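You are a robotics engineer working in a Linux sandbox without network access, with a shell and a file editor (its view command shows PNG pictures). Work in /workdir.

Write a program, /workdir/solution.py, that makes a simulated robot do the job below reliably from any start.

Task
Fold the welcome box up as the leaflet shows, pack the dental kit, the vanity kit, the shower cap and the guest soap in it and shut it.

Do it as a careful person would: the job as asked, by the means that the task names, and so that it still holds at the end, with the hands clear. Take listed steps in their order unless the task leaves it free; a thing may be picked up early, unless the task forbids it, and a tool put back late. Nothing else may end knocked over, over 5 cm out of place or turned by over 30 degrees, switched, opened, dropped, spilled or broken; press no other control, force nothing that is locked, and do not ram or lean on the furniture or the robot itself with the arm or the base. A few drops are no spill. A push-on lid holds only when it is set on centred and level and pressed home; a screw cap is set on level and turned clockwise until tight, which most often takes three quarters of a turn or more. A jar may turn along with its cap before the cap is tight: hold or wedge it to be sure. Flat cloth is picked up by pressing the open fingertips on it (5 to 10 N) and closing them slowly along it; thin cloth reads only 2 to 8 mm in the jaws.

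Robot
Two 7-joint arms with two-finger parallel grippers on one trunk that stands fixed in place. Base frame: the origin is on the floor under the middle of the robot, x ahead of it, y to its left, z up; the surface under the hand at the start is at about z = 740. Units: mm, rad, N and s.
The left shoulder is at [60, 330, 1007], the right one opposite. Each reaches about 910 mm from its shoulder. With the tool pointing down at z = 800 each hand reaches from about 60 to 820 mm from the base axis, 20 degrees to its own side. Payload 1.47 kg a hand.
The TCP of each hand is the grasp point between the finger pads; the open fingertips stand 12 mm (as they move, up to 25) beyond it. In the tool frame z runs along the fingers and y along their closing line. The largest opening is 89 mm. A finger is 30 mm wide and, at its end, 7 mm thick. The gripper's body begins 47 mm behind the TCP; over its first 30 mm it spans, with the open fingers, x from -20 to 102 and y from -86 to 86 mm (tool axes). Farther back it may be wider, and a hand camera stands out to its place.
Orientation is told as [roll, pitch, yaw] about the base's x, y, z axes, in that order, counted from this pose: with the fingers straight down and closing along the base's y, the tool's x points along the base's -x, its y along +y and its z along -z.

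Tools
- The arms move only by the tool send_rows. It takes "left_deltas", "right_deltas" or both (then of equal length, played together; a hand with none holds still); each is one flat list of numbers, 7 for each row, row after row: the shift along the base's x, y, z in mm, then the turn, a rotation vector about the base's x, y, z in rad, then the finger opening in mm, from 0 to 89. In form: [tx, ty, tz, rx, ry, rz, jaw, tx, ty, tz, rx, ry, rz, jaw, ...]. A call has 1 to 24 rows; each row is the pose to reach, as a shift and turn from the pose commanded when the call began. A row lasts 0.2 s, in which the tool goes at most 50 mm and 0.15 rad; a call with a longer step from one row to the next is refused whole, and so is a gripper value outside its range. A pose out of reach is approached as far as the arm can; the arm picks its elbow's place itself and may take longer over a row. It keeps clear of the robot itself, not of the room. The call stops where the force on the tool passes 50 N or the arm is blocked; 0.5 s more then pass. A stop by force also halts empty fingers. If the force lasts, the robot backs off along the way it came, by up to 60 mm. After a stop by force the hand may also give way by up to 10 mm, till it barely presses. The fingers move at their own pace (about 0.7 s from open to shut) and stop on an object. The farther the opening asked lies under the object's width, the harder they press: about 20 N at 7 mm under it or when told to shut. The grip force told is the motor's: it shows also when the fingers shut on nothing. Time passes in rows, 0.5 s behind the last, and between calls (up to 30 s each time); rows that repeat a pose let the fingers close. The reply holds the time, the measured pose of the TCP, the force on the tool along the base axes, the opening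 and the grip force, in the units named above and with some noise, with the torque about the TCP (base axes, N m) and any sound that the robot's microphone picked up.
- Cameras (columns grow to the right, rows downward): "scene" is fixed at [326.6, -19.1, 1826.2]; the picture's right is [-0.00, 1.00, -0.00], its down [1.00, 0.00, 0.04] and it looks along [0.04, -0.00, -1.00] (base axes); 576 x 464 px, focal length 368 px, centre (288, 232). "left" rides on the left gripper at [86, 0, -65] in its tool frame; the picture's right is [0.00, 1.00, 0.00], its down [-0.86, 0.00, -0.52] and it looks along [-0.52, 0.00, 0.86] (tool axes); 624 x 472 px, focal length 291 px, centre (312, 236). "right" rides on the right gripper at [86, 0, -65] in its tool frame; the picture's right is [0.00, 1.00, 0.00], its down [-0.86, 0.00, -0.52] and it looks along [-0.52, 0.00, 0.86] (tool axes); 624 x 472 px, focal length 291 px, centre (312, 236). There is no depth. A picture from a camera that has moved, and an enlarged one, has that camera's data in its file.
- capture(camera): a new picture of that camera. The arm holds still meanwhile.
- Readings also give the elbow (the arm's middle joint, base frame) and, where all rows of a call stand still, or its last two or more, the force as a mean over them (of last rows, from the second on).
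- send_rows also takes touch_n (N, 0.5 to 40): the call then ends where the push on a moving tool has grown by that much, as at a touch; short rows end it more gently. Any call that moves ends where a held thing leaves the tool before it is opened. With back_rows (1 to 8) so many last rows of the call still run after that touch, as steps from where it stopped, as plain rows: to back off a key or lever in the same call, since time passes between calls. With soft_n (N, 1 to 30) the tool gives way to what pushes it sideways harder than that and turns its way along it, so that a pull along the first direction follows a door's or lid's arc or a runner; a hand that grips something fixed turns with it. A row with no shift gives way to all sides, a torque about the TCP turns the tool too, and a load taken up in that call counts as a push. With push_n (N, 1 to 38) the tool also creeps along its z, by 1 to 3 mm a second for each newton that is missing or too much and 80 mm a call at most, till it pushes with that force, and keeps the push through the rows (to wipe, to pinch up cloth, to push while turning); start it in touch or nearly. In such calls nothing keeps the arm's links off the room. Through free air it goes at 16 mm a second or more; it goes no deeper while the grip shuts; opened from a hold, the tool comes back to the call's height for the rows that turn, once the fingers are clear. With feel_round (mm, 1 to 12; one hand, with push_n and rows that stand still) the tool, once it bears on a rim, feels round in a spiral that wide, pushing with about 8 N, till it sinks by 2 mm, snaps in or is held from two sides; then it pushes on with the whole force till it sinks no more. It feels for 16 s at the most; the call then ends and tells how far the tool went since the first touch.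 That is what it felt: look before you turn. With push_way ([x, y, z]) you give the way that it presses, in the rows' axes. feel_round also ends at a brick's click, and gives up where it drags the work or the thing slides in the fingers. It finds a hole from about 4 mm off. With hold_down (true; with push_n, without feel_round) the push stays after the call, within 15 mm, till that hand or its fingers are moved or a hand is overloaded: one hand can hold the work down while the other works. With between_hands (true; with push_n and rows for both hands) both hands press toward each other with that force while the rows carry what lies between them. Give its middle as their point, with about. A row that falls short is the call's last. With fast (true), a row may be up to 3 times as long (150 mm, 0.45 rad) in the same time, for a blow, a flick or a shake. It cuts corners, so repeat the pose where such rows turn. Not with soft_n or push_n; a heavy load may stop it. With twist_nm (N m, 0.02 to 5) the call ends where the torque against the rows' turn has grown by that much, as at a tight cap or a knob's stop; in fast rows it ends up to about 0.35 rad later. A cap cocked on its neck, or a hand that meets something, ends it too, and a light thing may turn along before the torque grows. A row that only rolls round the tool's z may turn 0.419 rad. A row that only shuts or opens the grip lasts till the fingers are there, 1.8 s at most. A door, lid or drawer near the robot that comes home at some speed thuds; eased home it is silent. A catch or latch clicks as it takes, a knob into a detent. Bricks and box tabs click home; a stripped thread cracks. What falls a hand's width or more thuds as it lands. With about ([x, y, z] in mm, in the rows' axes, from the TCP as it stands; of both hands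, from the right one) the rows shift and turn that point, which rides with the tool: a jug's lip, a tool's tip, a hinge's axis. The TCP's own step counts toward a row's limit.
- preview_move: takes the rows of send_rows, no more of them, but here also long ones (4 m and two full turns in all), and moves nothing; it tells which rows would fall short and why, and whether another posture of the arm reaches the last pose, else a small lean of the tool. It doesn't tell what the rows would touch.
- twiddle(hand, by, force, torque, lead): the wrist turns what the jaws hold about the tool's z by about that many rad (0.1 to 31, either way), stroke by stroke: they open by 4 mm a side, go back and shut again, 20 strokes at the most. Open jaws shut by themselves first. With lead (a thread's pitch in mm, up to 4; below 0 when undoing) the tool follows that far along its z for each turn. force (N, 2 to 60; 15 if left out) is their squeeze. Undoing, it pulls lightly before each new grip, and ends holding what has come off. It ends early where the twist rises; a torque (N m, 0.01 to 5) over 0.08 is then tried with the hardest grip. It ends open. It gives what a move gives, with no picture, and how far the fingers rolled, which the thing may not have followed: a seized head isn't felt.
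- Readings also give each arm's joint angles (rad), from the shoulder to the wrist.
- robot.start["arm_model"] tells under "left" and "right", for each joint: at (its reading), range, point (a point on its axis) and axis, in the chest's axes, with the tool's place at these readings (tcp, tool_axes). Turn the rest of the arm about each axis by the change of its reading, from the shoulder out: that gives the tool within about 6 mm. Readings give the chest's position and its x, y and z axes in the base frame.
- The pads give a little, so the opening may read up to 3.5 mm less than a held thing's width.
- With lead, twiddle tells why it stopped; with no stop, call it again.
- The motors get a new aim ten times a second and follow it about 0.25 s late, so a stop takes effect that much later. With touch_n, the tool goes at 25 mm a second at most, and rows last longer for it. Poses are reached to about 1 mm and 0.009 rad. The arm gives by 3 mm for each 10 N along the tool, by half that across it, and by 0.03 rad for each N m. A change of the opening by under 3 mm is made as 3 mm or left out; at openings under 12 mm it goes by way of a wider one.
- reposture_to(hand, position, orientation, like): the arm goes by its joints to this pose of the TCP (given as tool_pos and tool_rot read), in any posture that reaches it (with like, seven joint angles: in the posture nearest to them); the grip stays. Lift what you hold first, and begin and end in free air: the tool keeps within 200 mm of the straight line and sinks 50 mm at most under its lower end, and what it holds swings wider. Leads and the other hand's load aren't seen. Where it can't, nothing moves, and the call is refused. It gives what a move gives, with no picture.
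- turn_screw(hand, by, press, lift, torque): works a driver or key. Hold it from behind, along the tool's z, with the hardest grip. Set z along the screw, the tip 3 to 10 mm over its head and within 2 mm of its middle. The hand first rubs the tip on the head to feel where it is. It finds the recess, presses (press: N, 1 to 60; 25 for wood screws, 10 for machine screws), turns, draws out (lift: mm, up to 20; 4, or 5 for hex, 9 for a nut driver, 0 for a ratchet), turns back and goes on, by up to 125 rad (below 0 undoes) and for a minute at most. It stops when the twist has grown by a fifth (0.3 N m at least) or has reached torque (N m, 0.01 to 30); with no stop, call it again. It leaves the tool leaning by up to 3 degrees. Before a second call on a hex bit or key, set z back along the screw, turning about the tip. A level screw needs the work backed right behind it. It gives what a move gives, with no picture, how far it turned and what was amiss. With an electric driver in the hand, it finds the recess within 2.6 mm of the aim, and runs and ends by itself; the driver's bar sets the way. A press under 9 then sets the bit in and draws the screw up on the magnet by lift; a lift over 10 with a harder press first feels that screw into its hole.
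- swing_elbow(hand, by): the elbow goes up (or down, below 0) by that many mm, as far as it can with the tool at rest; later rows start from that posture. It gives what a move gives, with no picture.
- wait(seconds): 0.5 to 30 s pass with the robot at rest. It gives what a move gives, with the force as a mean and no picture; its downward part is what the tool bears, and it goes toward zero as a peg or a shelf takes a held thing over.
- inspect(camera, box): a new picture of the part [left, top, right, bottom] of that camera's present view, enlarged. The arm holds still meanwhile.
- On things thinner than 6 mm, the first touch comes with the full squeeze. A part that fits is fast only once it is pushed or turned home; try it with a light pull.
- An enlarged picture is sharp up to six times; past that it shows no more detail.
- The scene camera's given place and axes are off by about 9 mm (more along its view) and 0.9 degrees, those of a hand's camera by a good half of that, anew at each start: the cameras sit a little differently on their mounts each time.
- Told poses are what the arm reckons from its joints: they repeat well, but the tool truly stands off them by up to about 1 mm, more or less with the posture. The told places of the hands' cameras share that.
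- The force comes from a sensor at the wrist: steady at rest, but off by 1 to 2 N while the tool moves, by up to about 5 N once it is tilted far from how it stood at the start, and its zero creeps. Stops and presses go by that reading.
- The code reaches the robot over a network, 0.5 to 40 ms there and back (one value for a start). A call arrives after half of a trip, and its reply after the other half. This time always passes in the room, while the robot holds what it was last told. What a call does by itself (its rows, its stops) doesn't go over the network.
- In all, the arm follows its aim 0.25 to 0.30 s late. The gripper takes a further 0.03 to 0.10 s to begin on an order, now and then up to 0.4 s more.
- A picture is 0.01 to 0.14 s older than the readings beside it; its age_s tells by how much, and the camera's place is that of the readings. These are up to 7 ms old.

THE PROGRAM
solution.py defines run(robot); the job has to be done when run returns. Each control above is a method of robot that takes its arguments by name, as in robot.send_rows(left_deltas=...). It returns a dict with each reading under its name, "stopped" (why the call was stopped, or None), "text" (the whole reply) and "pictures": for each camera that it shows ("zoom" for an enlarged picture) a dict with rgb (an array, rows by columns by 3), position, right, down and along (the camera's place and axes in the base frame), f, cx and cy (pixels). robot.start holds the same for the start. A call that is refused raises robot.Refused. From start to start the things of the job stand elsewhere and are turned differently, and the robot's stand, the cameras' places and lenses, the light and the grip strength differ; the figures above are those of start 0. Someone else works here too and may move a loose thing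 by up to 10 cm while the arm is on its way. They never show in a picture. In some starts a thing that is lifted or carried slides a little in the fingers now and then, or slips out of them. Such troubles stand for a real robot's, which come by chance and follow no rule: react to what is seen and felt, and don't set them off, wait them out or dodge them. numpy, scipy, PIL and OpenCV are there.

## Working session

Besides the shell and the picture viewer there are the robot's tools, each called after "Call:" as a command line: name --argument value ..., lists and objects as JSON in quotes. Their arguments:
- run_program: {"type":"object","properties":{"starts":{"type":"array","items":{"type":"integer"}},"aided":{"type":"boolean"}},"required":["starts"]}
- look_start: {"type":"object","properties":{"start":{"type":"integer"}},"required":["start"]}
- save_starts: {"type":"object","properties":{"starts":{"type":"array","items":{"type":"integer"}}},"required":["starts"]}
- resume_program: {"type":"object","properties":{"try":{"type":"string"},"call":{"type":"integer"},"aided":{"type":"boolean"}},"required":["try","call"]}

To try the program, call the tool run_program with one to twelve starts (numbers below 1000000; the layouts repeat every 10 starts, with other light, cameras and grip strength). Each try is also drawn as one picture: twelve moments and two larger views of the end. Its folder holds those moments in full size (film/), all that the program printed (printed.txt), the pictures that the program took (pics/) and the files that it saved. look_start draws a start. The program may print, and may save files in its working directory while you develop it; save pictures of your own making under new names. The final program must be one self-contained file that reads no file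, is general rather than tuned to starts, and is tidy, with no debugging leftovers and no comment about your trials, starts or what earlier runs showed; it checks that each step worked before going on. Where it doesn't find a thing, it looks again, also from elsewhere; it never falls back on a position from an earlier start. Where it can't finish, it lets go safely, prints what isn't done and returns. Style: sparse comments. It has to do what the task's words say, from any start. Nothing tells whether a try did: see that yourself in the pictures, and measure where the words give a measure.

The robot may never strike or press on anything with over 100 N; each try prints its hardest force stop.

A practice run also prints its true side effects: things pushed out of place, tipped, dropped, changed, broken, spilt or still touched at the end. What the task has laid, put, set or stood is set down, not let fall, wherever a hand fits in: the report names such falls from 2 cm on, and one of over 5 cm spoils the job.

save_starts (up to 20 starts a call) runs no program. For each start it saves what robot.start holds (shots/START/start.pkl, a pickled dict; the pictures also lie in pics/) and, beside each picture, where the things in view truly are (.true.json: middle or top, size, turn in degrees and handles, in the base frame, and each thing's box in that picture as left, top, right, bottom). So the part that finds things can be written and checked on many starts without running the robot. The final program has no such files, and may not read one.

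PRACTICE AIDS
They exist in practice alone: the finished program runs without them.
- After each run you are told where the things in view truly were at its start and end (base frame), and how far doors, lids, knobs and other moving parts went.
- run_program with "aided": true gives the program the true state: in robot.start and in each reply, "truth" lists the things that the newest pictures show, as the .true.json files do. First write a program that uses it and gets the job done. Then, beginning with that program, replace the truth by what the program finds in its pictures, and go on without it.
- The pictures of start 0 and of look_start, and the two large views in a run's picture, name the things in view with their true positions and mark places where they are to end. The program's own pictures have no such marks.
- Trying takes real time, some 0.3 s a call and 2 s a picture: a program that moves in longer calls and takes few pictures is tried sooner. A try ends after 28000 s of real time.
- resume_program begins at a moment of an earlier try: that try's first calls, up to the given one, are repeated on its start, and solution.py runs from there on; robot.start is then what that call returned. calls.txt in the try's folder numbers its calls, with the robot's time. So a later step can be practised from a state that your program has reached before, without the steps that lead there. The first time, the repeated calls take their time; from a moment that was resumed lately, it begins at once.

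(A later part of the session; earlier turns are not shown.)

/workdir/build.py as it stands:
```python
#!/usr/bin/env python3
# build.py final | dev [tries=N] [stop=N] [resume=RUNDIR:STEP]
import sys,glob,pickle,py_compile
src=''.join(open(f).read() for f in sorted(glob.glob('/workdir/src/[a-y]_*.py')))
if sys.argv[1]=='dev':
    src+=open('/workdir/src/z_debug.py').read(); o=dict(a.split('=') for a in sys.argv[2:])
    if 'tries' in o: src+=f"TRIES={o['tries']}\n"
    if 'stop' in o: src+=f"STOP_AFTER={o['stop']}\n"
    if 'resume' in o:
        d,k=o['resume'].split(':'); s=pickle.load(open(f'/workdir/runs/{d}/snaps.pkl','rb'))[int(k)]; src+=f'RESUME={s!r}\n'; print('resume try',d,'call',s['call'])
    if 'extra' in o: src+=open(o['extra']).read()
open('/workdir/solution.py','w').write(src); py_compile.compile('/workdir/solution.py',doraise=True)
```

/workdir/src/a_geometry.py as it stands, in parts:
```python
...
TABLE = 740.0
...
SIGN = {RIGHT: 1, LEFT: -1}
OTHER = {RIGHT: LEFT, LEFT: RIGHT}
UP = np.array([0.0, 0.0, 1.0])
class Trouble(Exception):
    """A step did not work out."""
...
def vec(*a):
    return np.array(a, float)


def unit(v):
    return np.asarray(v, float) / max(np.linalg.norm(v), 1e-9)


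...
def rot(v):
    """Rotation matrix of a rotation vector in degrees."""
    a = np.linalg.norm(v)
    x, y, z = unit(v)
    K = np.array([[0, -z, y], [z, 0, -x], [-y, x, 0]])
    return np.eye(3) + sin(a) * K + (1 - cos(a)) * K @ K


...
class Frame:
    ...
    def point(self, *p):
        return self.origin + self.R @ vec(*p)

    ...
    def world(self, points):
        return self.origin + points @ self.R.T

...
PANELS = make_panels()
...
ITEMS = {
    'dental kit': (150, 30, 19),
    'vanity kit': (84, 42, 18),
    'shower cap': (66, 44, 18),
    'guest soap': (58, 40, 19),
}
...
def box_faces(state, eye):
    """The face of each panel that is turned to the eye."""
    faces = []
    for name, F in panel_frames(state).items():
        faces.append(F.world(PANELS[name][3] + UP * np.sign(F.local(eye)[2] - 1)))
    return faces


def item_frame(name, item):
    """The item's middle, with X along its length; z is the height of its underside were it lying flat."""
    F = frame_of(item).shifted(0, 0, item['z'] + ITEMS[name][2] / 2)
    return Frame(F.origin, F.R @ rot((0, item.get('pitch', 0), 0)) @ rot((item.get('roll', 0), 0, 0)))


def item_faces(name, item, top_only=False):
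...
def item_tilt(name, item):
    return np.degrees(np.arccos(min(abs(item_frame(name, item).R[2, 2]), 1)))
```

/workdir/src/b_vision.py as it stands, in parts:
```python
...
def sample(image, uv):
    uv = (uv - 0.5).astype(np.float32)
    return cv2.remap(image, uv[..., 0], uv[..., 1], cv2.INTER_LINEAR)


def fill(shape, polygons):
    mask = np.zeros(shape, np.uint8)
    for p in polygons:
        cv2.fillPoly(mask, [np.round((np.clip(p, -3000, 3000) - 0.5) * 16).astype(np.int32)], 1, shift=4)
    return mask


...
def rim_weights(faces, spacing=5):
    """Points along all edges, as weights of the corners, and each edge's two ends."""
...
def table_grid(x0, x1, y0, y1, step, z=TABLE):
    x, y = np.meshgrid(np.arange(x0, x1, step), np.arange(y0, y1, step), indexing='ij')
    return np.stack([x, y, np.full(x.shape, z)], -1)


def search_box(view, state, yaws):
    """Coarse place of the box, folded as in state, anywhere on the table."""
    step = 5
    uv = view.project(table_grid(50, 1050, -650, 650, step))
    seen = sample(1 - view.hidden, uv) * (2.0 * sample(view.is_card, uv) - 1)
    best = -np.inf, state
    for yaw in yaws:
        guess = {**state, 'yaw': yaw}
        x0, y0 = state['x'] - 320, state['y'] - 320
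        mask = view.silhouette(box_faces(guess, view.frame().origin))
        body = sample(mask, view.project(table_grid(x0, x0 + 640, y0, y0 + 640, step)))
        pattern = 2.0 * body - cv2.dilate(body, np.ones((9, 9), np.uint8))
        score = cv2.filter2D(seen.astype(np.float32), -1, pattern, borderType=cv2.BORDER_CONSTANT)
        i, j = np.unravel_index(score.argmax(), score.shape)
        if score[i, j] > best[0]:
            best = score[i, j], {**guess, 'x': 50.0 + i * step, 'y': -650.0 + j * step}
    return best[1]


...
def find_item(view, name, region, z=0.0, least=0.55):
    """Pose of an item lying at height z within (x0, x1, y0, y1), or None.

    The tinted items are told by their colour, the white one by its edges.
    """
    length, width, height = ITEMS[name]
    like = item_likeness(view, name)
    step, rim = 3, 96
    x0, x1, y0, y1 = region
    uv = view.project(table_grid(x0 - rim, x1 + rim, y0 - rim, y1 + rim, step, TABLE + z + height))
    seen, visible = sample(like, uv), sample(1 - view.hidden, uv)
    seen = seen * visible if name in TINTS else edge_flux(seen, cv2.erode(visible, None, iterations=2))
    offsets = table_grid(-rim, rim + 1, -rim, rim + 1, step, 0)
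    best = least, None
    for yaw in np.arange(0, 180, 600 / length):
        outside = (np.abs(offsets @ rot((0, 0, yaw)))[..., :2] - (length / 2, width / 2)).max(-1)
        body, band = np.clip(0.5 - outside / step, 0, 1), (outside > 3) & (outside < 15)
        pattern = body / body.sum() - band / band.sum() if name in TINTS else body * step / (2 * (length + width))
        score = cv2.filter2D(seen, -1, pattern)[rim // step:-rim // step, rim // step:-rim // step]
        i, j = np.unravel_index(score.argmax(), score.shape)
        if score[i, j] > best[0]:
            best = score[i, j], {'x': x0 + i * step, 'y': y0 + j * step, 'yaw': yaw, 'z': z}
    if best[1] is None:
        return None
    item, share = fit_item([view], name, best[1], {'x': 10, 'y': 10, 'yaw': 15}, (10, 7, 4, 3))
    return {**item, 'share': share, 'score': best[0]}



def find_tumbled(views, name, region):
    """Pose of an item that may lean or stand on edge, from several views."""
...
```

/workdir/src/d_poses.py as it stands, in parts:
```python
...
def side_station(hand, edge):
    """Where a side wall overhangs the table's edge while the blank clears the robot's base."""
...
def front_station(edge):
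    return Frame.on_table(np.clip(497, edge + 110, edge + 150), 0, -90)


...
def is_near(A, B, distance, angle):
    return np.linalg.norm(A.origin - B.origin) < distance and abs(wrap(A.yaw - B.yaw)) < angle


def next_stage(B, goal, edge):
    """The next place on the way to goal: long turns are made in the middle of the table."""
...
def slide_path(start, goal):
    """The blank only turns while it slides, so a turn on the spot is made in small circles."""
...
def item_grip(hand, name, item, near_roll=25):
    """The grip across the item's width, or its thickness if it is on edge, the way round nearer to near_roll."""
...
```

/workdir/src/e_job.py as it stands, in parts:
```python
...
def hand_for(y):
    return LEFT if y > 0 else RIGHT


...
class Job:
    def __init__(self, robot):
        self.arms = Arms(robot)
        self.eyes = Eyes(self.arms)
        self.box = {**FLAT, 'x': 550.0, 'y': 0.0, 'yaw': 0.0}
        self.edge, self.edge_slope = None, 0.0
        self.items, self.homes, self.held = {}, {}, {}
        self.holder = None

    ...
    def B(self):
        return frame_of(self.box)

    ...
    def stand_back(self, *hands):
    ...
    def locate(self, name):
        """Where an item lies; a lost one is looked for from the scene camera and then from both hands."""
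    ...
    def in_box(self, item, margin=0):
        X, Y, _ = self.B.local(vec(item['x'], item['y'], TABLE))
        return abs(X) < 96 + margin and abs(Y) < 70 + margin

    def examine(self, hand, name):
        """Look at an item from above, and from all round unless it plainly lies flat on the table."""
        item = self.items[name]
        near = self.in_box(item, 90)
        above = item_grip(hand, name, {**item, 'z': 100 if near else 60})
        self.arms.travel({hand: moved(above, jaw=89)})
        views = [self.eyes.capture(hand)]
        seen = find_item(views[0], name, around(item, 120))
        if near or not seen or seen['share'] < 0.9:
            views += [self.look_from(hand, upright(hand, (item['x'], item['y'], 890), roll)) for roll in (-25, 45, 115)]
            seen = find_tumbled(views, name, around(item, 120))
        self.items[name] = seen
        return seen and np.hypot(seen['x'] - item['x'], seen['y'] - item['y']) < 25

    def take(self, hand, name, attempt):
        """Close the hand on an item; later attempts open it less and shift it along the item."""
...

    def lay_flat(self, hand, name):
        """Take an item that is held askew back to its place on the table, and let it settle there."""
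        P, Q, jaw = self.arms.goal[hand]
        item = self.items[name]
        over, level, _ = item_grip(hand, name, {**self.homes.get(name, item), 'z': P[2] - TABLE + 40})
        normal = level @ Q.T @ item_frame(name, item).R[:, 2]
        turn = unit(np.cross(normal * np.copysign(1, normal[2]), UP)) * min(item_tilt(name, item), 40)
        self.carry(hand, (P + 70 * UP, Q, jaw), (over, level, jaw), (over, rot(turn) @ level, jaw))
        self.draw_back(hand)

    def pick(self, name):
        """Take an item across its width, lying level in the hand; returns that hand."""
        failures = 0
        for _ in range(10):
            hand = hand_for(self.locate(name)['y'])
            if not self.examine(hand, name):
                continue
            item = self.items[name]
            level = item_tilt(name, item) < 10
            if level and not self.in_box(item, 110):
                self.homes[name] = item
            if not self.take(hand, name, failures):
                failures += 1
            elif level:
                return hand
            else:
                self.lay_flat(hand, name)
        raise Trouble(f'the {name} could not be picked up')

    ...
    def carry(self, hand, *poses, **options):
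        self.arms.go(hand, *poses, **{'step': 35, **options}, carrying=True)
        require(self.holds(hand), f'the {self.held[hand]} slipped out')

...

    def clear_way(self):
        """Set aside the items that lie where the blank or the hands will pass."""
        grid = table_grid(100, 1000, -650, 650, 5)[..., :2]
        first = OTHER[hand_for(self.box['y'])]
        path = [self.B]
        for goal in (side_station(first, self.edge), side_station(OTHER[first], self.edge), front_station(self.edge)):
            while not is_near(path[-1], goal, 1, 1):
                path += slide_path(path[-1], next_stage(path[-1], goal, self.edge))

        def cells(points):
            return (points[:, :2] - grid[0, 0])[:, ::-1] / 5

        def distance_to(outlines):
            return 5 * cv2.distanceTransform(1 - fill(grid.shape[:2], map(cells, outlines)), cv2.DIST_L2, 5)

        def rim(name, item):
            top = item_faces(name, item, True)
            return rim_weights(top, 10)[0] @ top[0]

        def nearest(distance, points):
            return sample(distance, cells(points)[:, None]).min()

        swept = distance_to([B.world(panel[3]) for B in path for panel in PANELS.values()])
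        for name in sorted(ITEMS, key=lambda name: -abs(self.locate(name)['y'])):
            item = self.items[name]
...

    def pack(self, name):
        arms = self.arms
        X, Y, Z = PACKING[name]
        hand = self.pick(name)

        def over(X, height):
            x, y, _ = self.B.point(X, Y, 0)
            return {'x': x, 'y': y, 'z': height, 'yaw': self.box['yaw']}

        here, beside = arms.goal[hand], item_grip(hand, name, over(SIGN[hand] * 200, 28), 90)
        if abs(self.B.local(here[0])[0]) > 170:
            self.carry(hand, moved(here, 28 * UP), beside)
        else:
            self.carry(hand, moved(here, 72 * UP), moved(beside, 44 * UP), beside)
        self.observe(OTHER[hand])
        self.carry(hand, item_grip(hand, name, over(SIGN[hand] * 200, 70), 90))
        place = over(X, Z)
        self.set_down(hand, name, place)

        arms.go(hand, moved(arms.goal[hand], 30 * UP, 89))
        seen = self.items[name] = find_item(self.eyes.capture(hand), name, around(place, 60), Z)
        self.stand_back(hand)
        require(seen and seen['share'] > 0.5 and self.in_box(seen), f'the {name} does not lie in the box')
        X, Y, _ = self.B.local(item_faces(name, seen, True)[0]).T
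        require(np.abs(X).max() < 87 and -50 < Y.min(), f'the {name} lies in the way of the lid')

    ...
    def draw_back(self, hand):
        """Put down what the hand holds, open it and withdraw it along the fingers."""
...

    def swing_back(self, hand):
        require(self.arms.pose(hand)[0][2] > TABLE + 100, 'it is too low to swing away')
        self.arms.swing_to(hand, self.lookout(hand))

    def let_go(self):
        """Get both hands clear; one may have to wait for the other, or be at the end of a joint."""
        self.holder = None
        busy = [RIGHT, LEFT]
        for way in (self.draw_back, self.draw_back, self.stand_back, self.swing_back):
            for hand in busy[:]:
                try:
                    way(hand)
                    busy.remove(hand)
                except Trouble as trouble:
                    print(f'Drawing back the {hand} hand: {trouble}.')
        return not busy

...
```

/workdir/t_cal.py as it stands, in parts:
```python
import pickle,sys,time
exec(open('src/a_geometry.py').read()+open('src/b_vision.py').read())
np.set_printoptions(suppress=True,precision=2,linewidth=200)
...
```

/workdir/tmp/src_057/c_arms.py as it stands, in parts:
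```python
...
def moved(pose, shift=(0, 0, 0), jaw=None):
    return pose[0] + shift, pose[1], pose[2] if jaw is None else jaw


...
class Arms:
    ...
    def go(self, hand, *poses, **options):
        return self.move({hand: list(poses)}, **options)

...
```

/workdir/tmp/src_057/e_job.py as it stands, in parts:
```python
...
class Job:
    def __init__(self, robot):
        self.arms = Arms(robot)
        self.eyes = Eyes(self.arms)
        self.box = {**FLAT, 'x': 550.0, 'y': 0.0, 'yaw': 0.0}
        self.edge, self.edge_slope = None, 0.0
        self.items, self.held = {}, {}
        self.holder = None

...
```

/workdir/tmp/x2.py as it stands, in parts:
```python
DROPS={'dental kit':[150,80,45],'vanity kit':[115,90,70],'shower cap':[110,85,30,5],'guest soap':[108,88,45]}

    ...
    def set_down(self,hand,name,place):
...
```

```bash
cd /workdir && python3 - <<'E'
p='src/e_job.py'; s=open(p).read()
a=s.index("    def lay_flat(self"); b=s.index("    def pick(self")
s=s[:a]+'''    def free_spot(self, name, wish, taken):
        """The place nearest to wish where an item is clear of the other items and of the map taken."""
        others = distance_map([item_faces(n, item, True)[0] for n, item in self.items.items() if item and n != name])
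        room, points = np.minimum(taken, others), item_rim(name, wish)
        for shift in sorted(table_grid(-300, 300, -400, 400, 10, 0).reshape(-1, 3), key=np.linalg.norm):
            x, y, _ = (points + shift).T
            if (self.edge + 25 < x.min() and x.max() < self.edge + 440 and np.abs(y).max() < 500
                    and clearance(room, points + shift) > 40):
                return {'x': wish['x'] + shift[0], 'y': wish['y'] + shift[1], 'z': 0, 'yaw': wish['yaw']}
        raise Trouble(f'there is no room to set the {name} down')

    def lay_flat(self, hand, name):
        """Take an item that is held askew to the bare table, and let it settle there."""
        P, Q, jaw = self.arms.goal[hand]
        item = self.items[name]
        wish = {'x': self.edge + 90, 'y': -SIGN[hand] * 270, 'z': 0, 'yaw': 90}
        spot = self.free_spot(name, wish, distance_map(box_faces(self.box, self.B.point(0, 0, 1000))))
        over, level, _ = item_grip(hand, name, {**spot, 'z': P[2] - TABLE + 40})
        normal = level @ Q.T @ item_frame(name, item).R[:, 2]
        turn = unit(np.cross(normal * np.copysign(1, normal[2]), UP)) * min(item_tilt(name, item), 35)
        self.carry(hand, (P + 70 * UP, Q, jaw), (over, level, jaw), (over, rot(turn) @ level, jaw))
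        self.draw_back(hand)

'''+s[b:]
s=s.replace("""            item = self.items[name]
            level = item_tilt(name, item) < 10
            if level and not self.in_box(item, 110):
                self.homes[name] = item
            if not self.take(hand, name, failures):
                failures += 1
            elif level:
                return hand
            else:
                self.lay_flat(hand, name)
""","""            if not self.take(hand, name, failures):
                failures += 1
            elif item_tilt(name, self.items[name]) > 10:
                self.lay_flat(hand, name)
            else:
                return hand
""")
s=s.replace("self.items, self.homes, self.held = {}, {}, {}","self.items, self.held = {}, {}")
a=s.index("    def clear_way(self"); b=s.index("    def pack(self")
s=s[:a]+'''    def clear_way(self):
        """Set aside the items that lie where the blank or the hands will pass."""
        first = OTHER[hand_for(self.box['y'])]
        path = [self.B]
        for goal in (side_station(first, self.edge), side_station(OTHER[first], self.edge), front_station(self.edge)):
            while not is_near(path[-1], goal, 1, 1):
                path += slide_path(path[-1], next_stage(path[-1], goal, self.edge))
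        swept = distance_map([B.world(panel[3]) for B in path for panel in PANELS.values()])
        for name in sorted(ITEMS, key=lambda name: -abs(self.locate(name)['y'])):
            if clearance(swept, item_rim(name, self.items[name])) <= 25:
                spot = self.free_spot(name, self.items[name], swept)
                hand = self.pick(name)
                self.carry(hand, moved(self.arms.goal[hand], 28 * UP))
                self.set_down(hand, name, spot)
                self.stand_back(hand)

'''+s[b:]
s=s.replace('''    def swing_back(self, hand):''','''    def pull_in(self, hand):
        """Free an arm that is at full stretch."""
        here = self.arms.goal[hand]
        self.arms.go(hand, moved(here, 20 * UP + 100 * unit(vec(60, -SIGN[hand] * 330, 1007) - here[0])))
        self.stand_back(hand)

    def swing_back(self, hand):''')
s=s.replace("(self.draw_back, self.draw_back, self.stand_back, self.swing_back)","(self.draw_back, self.draw_back, self.stand_back, self.pull_in, self.swing_back)")
open(p,'w').write(s)
p='src/b_vision.py'; s=open(p).read()
s=s.replace('''def search_box(view''','''def map_cells(points):
    return (points[:, 1::-1] + (650, -100)) / 5


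def distance_map(outlines):
    """How far each place on the table is from the outlines."""
    return 5 * cv2.distanceTransform(1 - fill((180, 260), map(map_cells, outlines)), cv2.DIST_L2, 5)


def clearance(distances, points):
    return sample(distances, map_cells(points)[:, None]).min()


def item_rim(name, item):
    top = item_faces(name, item, True)
    return rim_weights(top, 10)[0] @ top[0]


def search_box(view''')
s=s.replace("'score': best[0]}\n\n\n\n","'score': best[0]}\n\n\n")
open(p,'w').write(s)
E
cat src/a_geometry.py | sed -n '1,201p'; sed -i "s/'dental kit':\[150,80,45\]/'dental kit':[80,45]/" tmp/x2.py; ./build.py dev resume=057_start39:7 extra=tmp/x2.py
```

```text
"""Fold the welcome box, pack the four amenities and shut it.

Box frame: origin on the table under the floor's middle, X to the right, Y toward
the lid, Z up. Lengths are in mm, angles in degrees.
"""
import functools

import cv2
import numpy as np
from scipy.spatial.transform import Rotation

TABLE = 740.0
LEFT, RIGHT = 'left', 'right'
SIGN = {RIGHT: 1, LEFT: -1}
OTHER = {RIGHT: LEFT, LEFT: RIGHT}
UP = np.array([0.0, 0.0, 1.0])


class Trouble(Exception):
    """A step did not work out."""


# ---------------------------------------------------------------- geometry

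def vec(*a):
    return np.array(a, float)


def unit(v):
    return np.asarray(v, float) / max(np.linalg.norm(v), 1e-9)


def sin(a):
    return np.sin(np.radians(a))


def cos(a):
    return np.cos(np.radians(a))


def wrap(a, period=360):
    return (a + period / 2) % period - period / 2


def rot(v):
    """Rotation matrix of a rotation vector in degrees."""
    a = np.linalg.norm(v)
    x, y, z = unit(v)
    K = np.array([[0, -z, y], [z, 0, -x], [-y, x, 0]])
    return np.eye(3) + sin(a) * K + (1 - cos(a)) * K @ K


def rotvec(R):
    return Rotation.from_matrix(R).as_rotvec()


def axes(z, x):
    z = unit(z)
    x = unit(x - z * (x @ z))
    return np.stack([x, np.cross(z, x), z], 1)


def tip_length(jaw):
    """How far the fingertips stand beyond the TCP at an opening."""
    q = np.linspace(0.87, 0, 60)
    opening = 2 * (9 + 35.465 * np.cos(q) - 42.039 * np.sin(q))
    return float(np.interp(jaw, opening, 35.465 * np.sin(q) + 42.039 * np.cos(q) - 29.9))


class Frame:
    def __init__(self, origin, R):
        self.origin, self.R = origin, R

    @staticmethod
    def on_table(x, y, yaw):
        return Frame(vec(x, y, TABLE), rot((0, 0, yaw)))

    @property
    def yaw(self):
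        return np.degrees(np.arctan2(self.R[1, 0], self.R[0, 0]))

    def point(self, *p):
        return self.origin + self.R @ vec(*p)

    def way(self, *d):
        return self.R @ vec(*d)

    def world(self, points):
        return self.origin + points @ self.R.T

    def local(self, points):
        return (points - self.origin) @ self.R

    def shifted(self, *p):
        return Frame(self.point(*p), self.R)

    def hinged(self, pivot, turn):
        R = self.R @ rot(turn)
        return Frame(self.point(*pivot) - R @ vec(*pivot), R)

    def tilted(self, a):
        return Frame(self.origin, self.R @ rot((a, 0, 0)))

    def lid(self, opening):
        """Lid frame (Y along the lid, Z inward): the back wall takes the first 90 degrees."""
        wall = self.shifted(0, 69.5, 1).tilted(min(opening, 90))
        return wall.shifted(0, 51.5, 0).tilted(max(opening - 90, 0))

    def aim(self, hand, p, roll=0, lean=0, pitch=0, jaw=0, offset=(0, 0)):
        """Hand pose with the fingertips at p; X counts toward the hand's own side.

        At roll 0 the jaws close along X, at 90 along Y. Lean tips the wrist outward,
        pitch toward the front. The offset, in tool x and y, is the point that is put at p.
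        """
        M = self.R @ np.diag([SIGN[hand], 1, 1])
        L = M @ rot((0, lean, 0)) @ rot((pitch, 0, 0))
        x, y, z = L @ vec(sin(roll), cos(roll), 0), L @ vec(cos(roll), -sin(roll), 0), -L @ UP
        tcp = self.origin + M @ vec(*p) - offset[0] * x - offset[1] * y - tip_length(jaw) * z
        return tcp, axes(z, x), jaw


BENCH = Frame.on_table(0, 0, -90)


def mirrored(half):
    return half + [(-x, y) for x, y in half[::-1]]


def make_panels():
    """name: (parent, point on the crease, crease axis, outline on the flat blank)"""
    panels = {
        'floor': (None, None, None, mirrored([(96, -69.5), (96, 69.5)])),
        'front': ('floor', (0, -69.5, 1), (-1, 0, 0), mirrored([(96, -121.5), (96, -69.5)])),
        'top': ('front', (0, -121.5, 1), (-1, 0, 0), mirrored([(93.5, -126), (93.5, -121.5)])),
        'inner': ('top', (0, -126, 1), (-1, 0, 0), mirrored(
            [(36, -177), (38, -179), (68, -179), (70, -177), (90.5, -177), (93.5, -126)])),
        'back': ('floor', (0, 69.5, 1), (1, 0, 0), mirrored([(96, 69.5), (96, 121)])),
        'lid': ('back', (0, 121, 1), (1, 0, 0), mirrored([(92.5, 121), (92.5, 253)])),
        'flap': ('lid', (0, 253, 1), (1, 0, 0), mirrored([(88, 253), (76, 297)])),
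    }
    side = [(96, -67.5), (148, -67.5), (148, 67.5), (96, 67.5)]
    wing = [(92.5, 126), (100.5, 128), (111.5, 136), (124.5, 151), (137, 175), (137, 230.5), (92.5, 248)]
    for hand, s in SIGN.items():
        panels[f'{hand} side'] = ('floor', (s * 96, 0, 1), (0, -s, 0), [(s * x, y) for x, y in side])
        panels[f'{hand} wing'] = ('lid', (s * 92.5, 0, 1), (0, -s, 0), [(s * x, y) for x, y in wing])
        for end, e, tip in (('front', -1, 127), ('back', 1, 124)):
            ear = [(98, 67.5), (146.5, 67.5), (146.5, tip - 20), (136.5, tip), (98, tip)]
            panels[f'{hand} {end} ear'] = (
                f'{hand} side', (0, e * 67.5, 1), (e, 0, 0), [(s * x, e * y) for x, y in ear])
    return {k: (*v[:3], np.array([(x, y, 1) for x, y in v[3]], float)) for k, v in panels.items()}


PANELS = make_panels()
FLAT = {name: 0.0 for name in PANELS if name != 'floor'}

# length, width, height
ITEMS = {
    'dental kit': (150, 30, 19),
    'vanity kit': (84, 42, 18),
    'shower cap': (66, 44, 18),
    'guest soap': (58, 40, 19),
}


def frame_of(state):
    return Frame.on_table(state['x'], state['y'], state['yaw'])


def panel_frames(state):
    frames = {'floor': frame_of(state)}
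    for name, (parent, pivot, axis, _) in PANELS.items():
        if parent:
            frames[name] = frames[parent].hinged(pivot, vec(*axis) * state[name])
    return frames


def box_faces(state, eye):
    """The face of each panel that is turned to the eye."""
    faces = []
    for name, F in panel_frames(state).items():
        faces.append(F.world(PANELS[name][3] + UP * np.sign(F.local(eye)[2] - 1)))
    return faces


def item_frame(name, item):
    """The item's middle, with X along its length; z is the height of its underside were it lying flat."""
    F = frame_of(item).shifted(0, 0, item['z'] + ITEMS[name][2] / 2)
    return Frame(F.origin, F.R @ rot((0, item.get('pitch', 0), 0)) @ rot((item.get('roll', 0), 0, 0)))


def item_faces(name, item, top_only=False):
    length, width, height = ITEMS[name]
    foot = np.array([(x, y, -height / 2) for x, y in mirrored([(length / 2, -width / 2), (length / 2, width / 2)])])
    top = foot + UP * height
    sides = [np.array([foot[i - 1], foot[i], top[i], top[i - 1]]) for i in range(4)]
    faces = [item_frame(name, item).world(face) for face in [top] + sides]
    return faces[:1] if top_only else faces


def item_tilt(name, item):
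    return np.degrees(np.arccos(min(abs(item_frame(name, item).R[2, 2]), 1)))
resume try 057_start39 call 204
```

Call:
resume_program --try "057_start39" --call 204 --aided true

```text
start 39: the program ran to its end; ended at 1086 s after 553 calls; force stops 0; side effects: guest soap was dropped, not set down; shower cap was let fall 5 cm into its place; guest soap was let fall 5 cm into its place; picture: runs/060_start39/film.png
truly, at the start (base frame, mm): welcome box middle [545.0, 40.0, 741.0], turned -109.0 degrees; dental kit middle [619.0, -251.0, 749.0], turned 21.0 degrees; welcome box inside top [546.0, 40.0, 742.0], turned -109.0 degrees; vanity kit middle [433.0, -168.0, 749.0], turned -75.0 degrees; shower cap middle [459.0, 390.0, 749.0], turned -52.0 degrees; guest soap middle [541.0, 344.0, 749.0], turned -100.0 degrees; welcome box right side middle [506.0, -76.0, 741.0], turned to 0.0 degrees (shut 90.0, open 0.0); welcome box right front ear middle [414.0, -45.0, 741.0], turned to -0.0 degrees (shut 90.0, open 0.0); welcome box right back ear middle [596.0, -106.0, 741.0], turned to 0.0 degrees (shut 90.0, open 0.0); welcome box front wall middle [454.0, 71.0, 741.0], turned to -0.0 degrees (shut 90.0, open 0.0); welcome box wall top middle [427.0, 80.0, 741.0], turned to -0.0 degrees (shut 90.0, open 0.0); welcome box inner wall middle [401.0, 89.0, 741.0], turned to -0.0 degrees (shut 90.0, open 0.0); welcome box back wall middle [635.0, 9.0, 741.0], turned to -0.0 degrees (shut 90.0, open 0.0); welcome box right lid wing middle [690.0, -128.0, 741.0], turned to 0.0 degrees (shut 90.0, open 0.0); welcome box left front ear middle [492.0, 186.0, 741.0], turned to -0.0 degrees (shut 90.0, open 0.0); welcome box lid middle [723.0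, -20.0, 741.0], turned to 0.0 degrees (shut 90.0, open 0.0)
truly, at the end (base frame, mm): welcome box middle [457.0, 21.0, 741.0], turned -87.0 degrees; dental kit middle [495.0, 25.0, 751.0], turned -87.0 degrees; welcome box inside top [458.0, 22.0, 742.0], turned -87.0 degrees; vanity kit middle [443.0, -13.0, 751.0], turned -89.0 degrees; shower cap middle [444.0, -8.0, 769.0], turned -88.0 degrees; guest soap middle [441.0, 67.0, 751.0], turned 92.0 degrees; welcome box left lid wing middle [609.0, 119.0, 829.0], turned to 95.7 degrees (shut 90.0, open 0.0); welcome box left side middle [452.0, 118.0, 767.0], turned to 89.3 degrees (shut 90.0, open 0.0); welcome box left back ear middle [523.0, 93.0, 767.0], turned to 86.3 degrees (shut 90.0, open 0.0); welcome box right side middle [461.0, -75.0, 767.0], turned to 89.2 degrees (shut 90.0, open 0.0); welcome box right lid wing middle [617.0, -63.0, 829.0], turned to 93.7 degrees (shut 90.0, open 0.0); welcome box left front ear middle [386.0, 85.0, 767.0], turned to 89.6 degrees (shut 90.0, open 0.0); welcome box right back ear middle [527.0, -44.0, 767.0], turned to 90.0 degrees (shut 90.0, open 0.0); welcome box lid middle [621.0, 29.0, 811.0], turned to -0.6 degrees (shut 90.0, open 0.0); welcome box lid flap middle [675.0, 31.0, 872.0], turned to 54.2 degrees (shut 90.0, open 0.0); welcome box wall top middle [389.0, 18.0, 793.0], turned to 89.3 degrees (shut 90.0, open 0.0)
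truly, parts that move: welcome box right side turns from 90 (shut) to 0 (open) degrees: 0 at the start, 0 to 89.2 on the way, 89.2 at the end; welcome box right front ear turns from 90 (shut) to 0 (open) degrees: -0 at the start, -0 to 89.6 on the way, 89.6 at the end; welcome box right back ear turns from 90 (shut) to 0 (open) degrees: 0 at the start, 0 to 90.1 on the way, 90 at the end; welcome box front wall turns from 90 (shut) to 0 (open) degrees: -0 at the start, -0 to 89.5 on the way, 89.5 at the end; welcome box wall top turns from 90 (shut) to 0 (open) degrees: -0 at the start, -0 to 89.3 on the way, 89.3 at the end; welcome box inner wall turns from 90 (shut) to 0 (open) degrees: -0 at the start, -0 to 89.9 on the way, 89.9 at the end; welcome box back wall turns from 90 (shut) to 0 (open) degrees: -0 at the start, -0 to 37.2 on the way, 36.6 at the end; welcome box right lid wing turns from 90 (shut) to 0 (open) degrees: 0 at the start, 0 to 93.7 on the way, 93.7 at the end
DROP dental kit 80 ([77.0, 39.0, 51.0], 'yaw', 0, 'tilt', 33)
Trying to pack the dental kit: TEST drop.
DROP dental kit 45 ([51.0, 37.0, 42.0], 'yaw', 0, 'tilt', 25)
Trying to pack the dental kit: TEST drop.
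DROP vanity kit 115 ([131.0, -19.0, 36.0], 'yaw', -1, 'tilt', 44)
Trying to pack the vanity kit: TEST drop.
DROP vanity kit 90 ([115.0, -15.0, 42.0], 'yaw', 0, 'tilt', 64)
Trying to pack the vanity kit: TEST drop.
DROP vanity kit 70 ([73.0, -14.0, 40.0], 'yaw', 1, 'tilt', 49)
Trying to pack the vanity kit: TEST drop.
DROP shower cap 110 ([-124.0, -15.0, 32.0], 'yaw', 1, 'tilt', 52)
Trying to pack the shower cap: TEST drop.
DROP shower cap 85 ([-37.0, -11.0, 20.0], 'yaw', 1, 'tilt', 163)
Trying to pack the shower cap: TEST drop.
DROP shower cap 30 ([-39.0, -14.0, 20.0], 'yaw', -2, 'tilt', 164)
Trying to pack the shower cap: TEST drop.
DROP shower cap 5 ([-20.0, -13.0, 24.0], 'yaw', 0, 'tilt', 156)
Trying to pack the shower cap: TEST drop.
DROP guest soap 108 ([-183.0, -21.0, 9.0], 'yaw', 10, 'tilt', 180)
Trying to pack the guest soap: TEST drop.
DROP guest soap 88 ([-95.0, -14.0, 62.0], 'yaw', 3, 'tilt', 179)
Trying to pack the guest soap: TEST drop.
DROP guest soap 45 ([-53.0, -13.0, 11.0], 'yaw', -1, 'tilt', 180)
Trying to pack the guest soap: TEST drop.
{'dental kit': ([-0.0, 38.0, 11.0], 0), 'vanity kit': ([35.0, -15.0, 11.0], 0), 'shower cap': ([30.0, -14.0, 29.0], 180), 'guest soap': ([-45.0, -14.0, 11.0], 180)}
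```

```bash
cd /workdir; grep -E "DROP|TUMB|STOP|NOTE|INHAND|repo" runs/060_start39/log.txt | cut -c1-170 | sed 's/, /,/g' | grep -v "set_down/carry" | head -70
```

```text
DROP dental kit 80 ([77.0,39.0,51.0],'yaw',0,'tilt',33)
   TUMB dental kit ([91.9,33.31,-1.64,0.86],'tilt',33,'err',[-0.0,-0.0,1.0]) true (-88.0,33) 1.4s
240 389.9 send lay_flat/draw_back |r [566,-230,774] F=[-0.2,-0.9,-0.1] w=29.7 g=13.4  STOP stopped in row 8 (right hand): the force on the tool changed by as much as 
DROP dental kit 45 ([51.0,37.0,42.0],'yaw',0,'tilt',25)
   TUMB dental kit ([93.25,25.17,-0.01,0.93],'tilt',25,'err',[0.0,-0.0,2.0]) true (-87.0,25) 1.5s
278 443.0 send lay_flat/draw_back |r [565,-230,774] F=[-0.6,-1.2,0.8] w=29.7 g=13.5  STOP stopped in row 5 (right hand): the force on the tool changed by as much as w
   INHAND dental kit [0.0,-0.7,-1.9] ([-0.7,0.1,-1.3],0)
DROP vanity kit 115 ([131.0,-19.0,36.0],'yaw',-1,'tilt',44)
   TUMB vanity kit ([91.52,135.5,0.42,1.0],'tilt',45,'err',[0.0,0.0,1.0]) true (-88.0,44) 1.6s
334 514.8 send lay_flat/draw_back |r [465,-270,774] F=[-0.2,-0.6,0.4] w=41.2 g=13.5  STOP stopped in row 3 (right hand): the force on the tool changed by as much as w
DROP vanity kit 90 ([115.0,-15.0,42.0],'yaw',0,'tilt',64)
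   TUMB vanity kit ([92.48,-64.48,-0.45,1.0],'tilt',64,'err',[0.0,1.0,1.0]) true (-87.0,64) 1.5s
   TUMB vanity kit ([92.81,-64.55,-0.97,0.99],'tilt',65,'err',[0.0,0.0,1.0]) true (-87.0,64) 1.5s
376 566.8 send pick/take |r [447,-93,812] F=[0.0,-0.8,0.2] w=65.5  STOP stopped in row 11 (right hand): the force on the tool changed by as much as was asked; the com
   TUMB vanity kit ([92.37,-64.12,-0.58,0.99],'tilt',64,'err',[0.0,-0.0,1.0]) true (-87.0,64) 1.5s
391 595.1 send lay_flat/draw_back |r [466,-270,786] F=[-0.2,-0.7,0.2] w=41.2 g=13.6  STOP stopped in row 24 (right hand): the force on the tool changed by as much as 
DROP vanity kit 70 ([73.0,-14.0,40.0],'yaw',1,'tilt',49)
   TUMB vanity kit ([92.91,49.57,0.51,0.99],'tilt',50,'err',[0.0,0.0,1.0]) true (-87.0,49) 1.5s
429 647.0 send lay_flat/draw_back |r [464,-270,780] F=[-0.3,-1.3,-0.4] w=41.2 g=13.8  STOP stopped in row 3 (right hand): the force on the tool changed by as much as 
   INHAND vanity kit [-0.0,0.4,-0.2] ([0.4,-0.4,-0.0],0)
DROP shower cap 110 ([-124.0,-15.0,32.0],'yaw',1,'tilt',52)
   TUMB shower cap ([92.4,51.68,-0.28,0.98],'tilt',52,'err',[-0.0,0.0,-0.0]) true (93.0,52) 1.5s
484 722.6 send lay_flat/draw_back |l [455,270,777] F=[0.2,0.1,0.4] w=43.2 g=13.3  STOP stopped in row 24 (left hand): the force on the tool changed by as much as was 
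   TUMB shower cap ([89.92,1.19,-1.62,0.97],'tilt',2,'err',[-1.0,1.0,-0.0]) true (90.0,0) 1.5s
DROP shower cap 85 ([-37.0,-11.0,20.0],'yaw',1,'tilt',163)
   TUMB shower cap ([92.24,15.82,0.86,0.89],'tilt',16,'err',[-0.0,-0.0,-1.0]) true (-87.0,163) 1.5s
   TUMB shower cap ([92.44,16.78,-1.35,0.97],'tilt',17,'err',[-0.0,0.0,-1.0]) true (-87.0,163) 1.6s
535 795.3 send lay_flat/draw_back |l [455,270,773] F=[0.1,0.4,1.0] w=43.2 g=12.8  STOP stopped in row 23 (left hand): the force on the tool changed by as much as was 
   TUMB shower cap ([90.38,-0.99,-0.35,0.97],'tilt',1,'err',[-1.0,1.0,0.0]) true (-90.0,180) 1.5s
DROP shower cap 30 ([-39.0,-14.0,20.0],'yaw',-2,'tilt',164)
   TUMB shower cap ([89.8,16.24,-2.18,0.96],'tilt',16,'err',[-0.0,1.0,-1.0]) true (-90.0,164) 1.6s
578 857.2 send lay_flat/draw_back |l [454,270,774] F=[0.4,0.2,0.9] w=43.2 g=13.2  STOP stopped in row 23 (left hand): the force on the tool changed by as much as was 
   TUMB shower cap ([90.04,-1.77,-0.05,0.96],'tilt',2,'err',[-1.0,1.0,0.0]) true (-90.0,179) 1.5s
DROP shower cap 5 ([-20.0,-13.0,24.0],'yaw',0,'tilt',156)
   TUMB shower cap ([91.18,25.56,-1.53,1.0],'tilt',26,'err',[-1.0,1.0,-0.0]) true (-88.0,156) 1.6s
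621 919.4 send lay_flat/draw_back |l [456,269,773] F=[-0.3,0.3,0.8] w=43.2 g=13.3  STOP stopped in row 24 (left hand): the force on the tool changed by as much as was
   TUMB shower cap ([89.95,-1.97,0.71,0.96],'tilt',2,'err',[0.0,0.0,-1.0]) true (-89.0,178) 1.6s
   INHAND shower cap [0.1,-2.0,-1.6] ([0.3,-0.5,-0.1],180)
DROP guest soap 108 ([-183.0,-21.0,9.0],'yaw',10,'tilt',180)
667 979.2 repo unwind/swing_to
   TUMB guest soap ([101.98,-0.09,-0.32,1.0],'tilt',0,'err',[-0.0,1.0,0.0]) true (102.0,180) 1.6s
   TUMB guest soap ([101.55,-2.62,-0.03,1.0],'tilt',3,'err',[-1.0,0.0,-0.0]) true (102.0,180) 1.5s
DROP guest soap 88 ([-95.0,-14.0,62.0],'yaw',3,'tilt',179)
   TUMB guest soap ([95.03,1.18,-1.81,0.99],'tilt',2,'err',[-1.0,1.0,0.0]) true (95.0,179) 1.5s
DROP guest soap 45 ([-53.0,-13.0,11.0],'yaw',-1,'tilt',180)
   TUMB guest soap ([91.34,-2.11,-1.6,0.87],'tilt',3,'err',[-1.0,0.0,1.0]) true (92.0,180) 1.5s
   INHAND guest soap [0.0,-0.7,-4.3] ([0.0,0.1,-3.4],180)
```

```bash
cd /workdir && rm -rf tmp/src_060 && cp -r src tmp/src_060 && ./build.py dev tries=4
```

```text
(no output)
```

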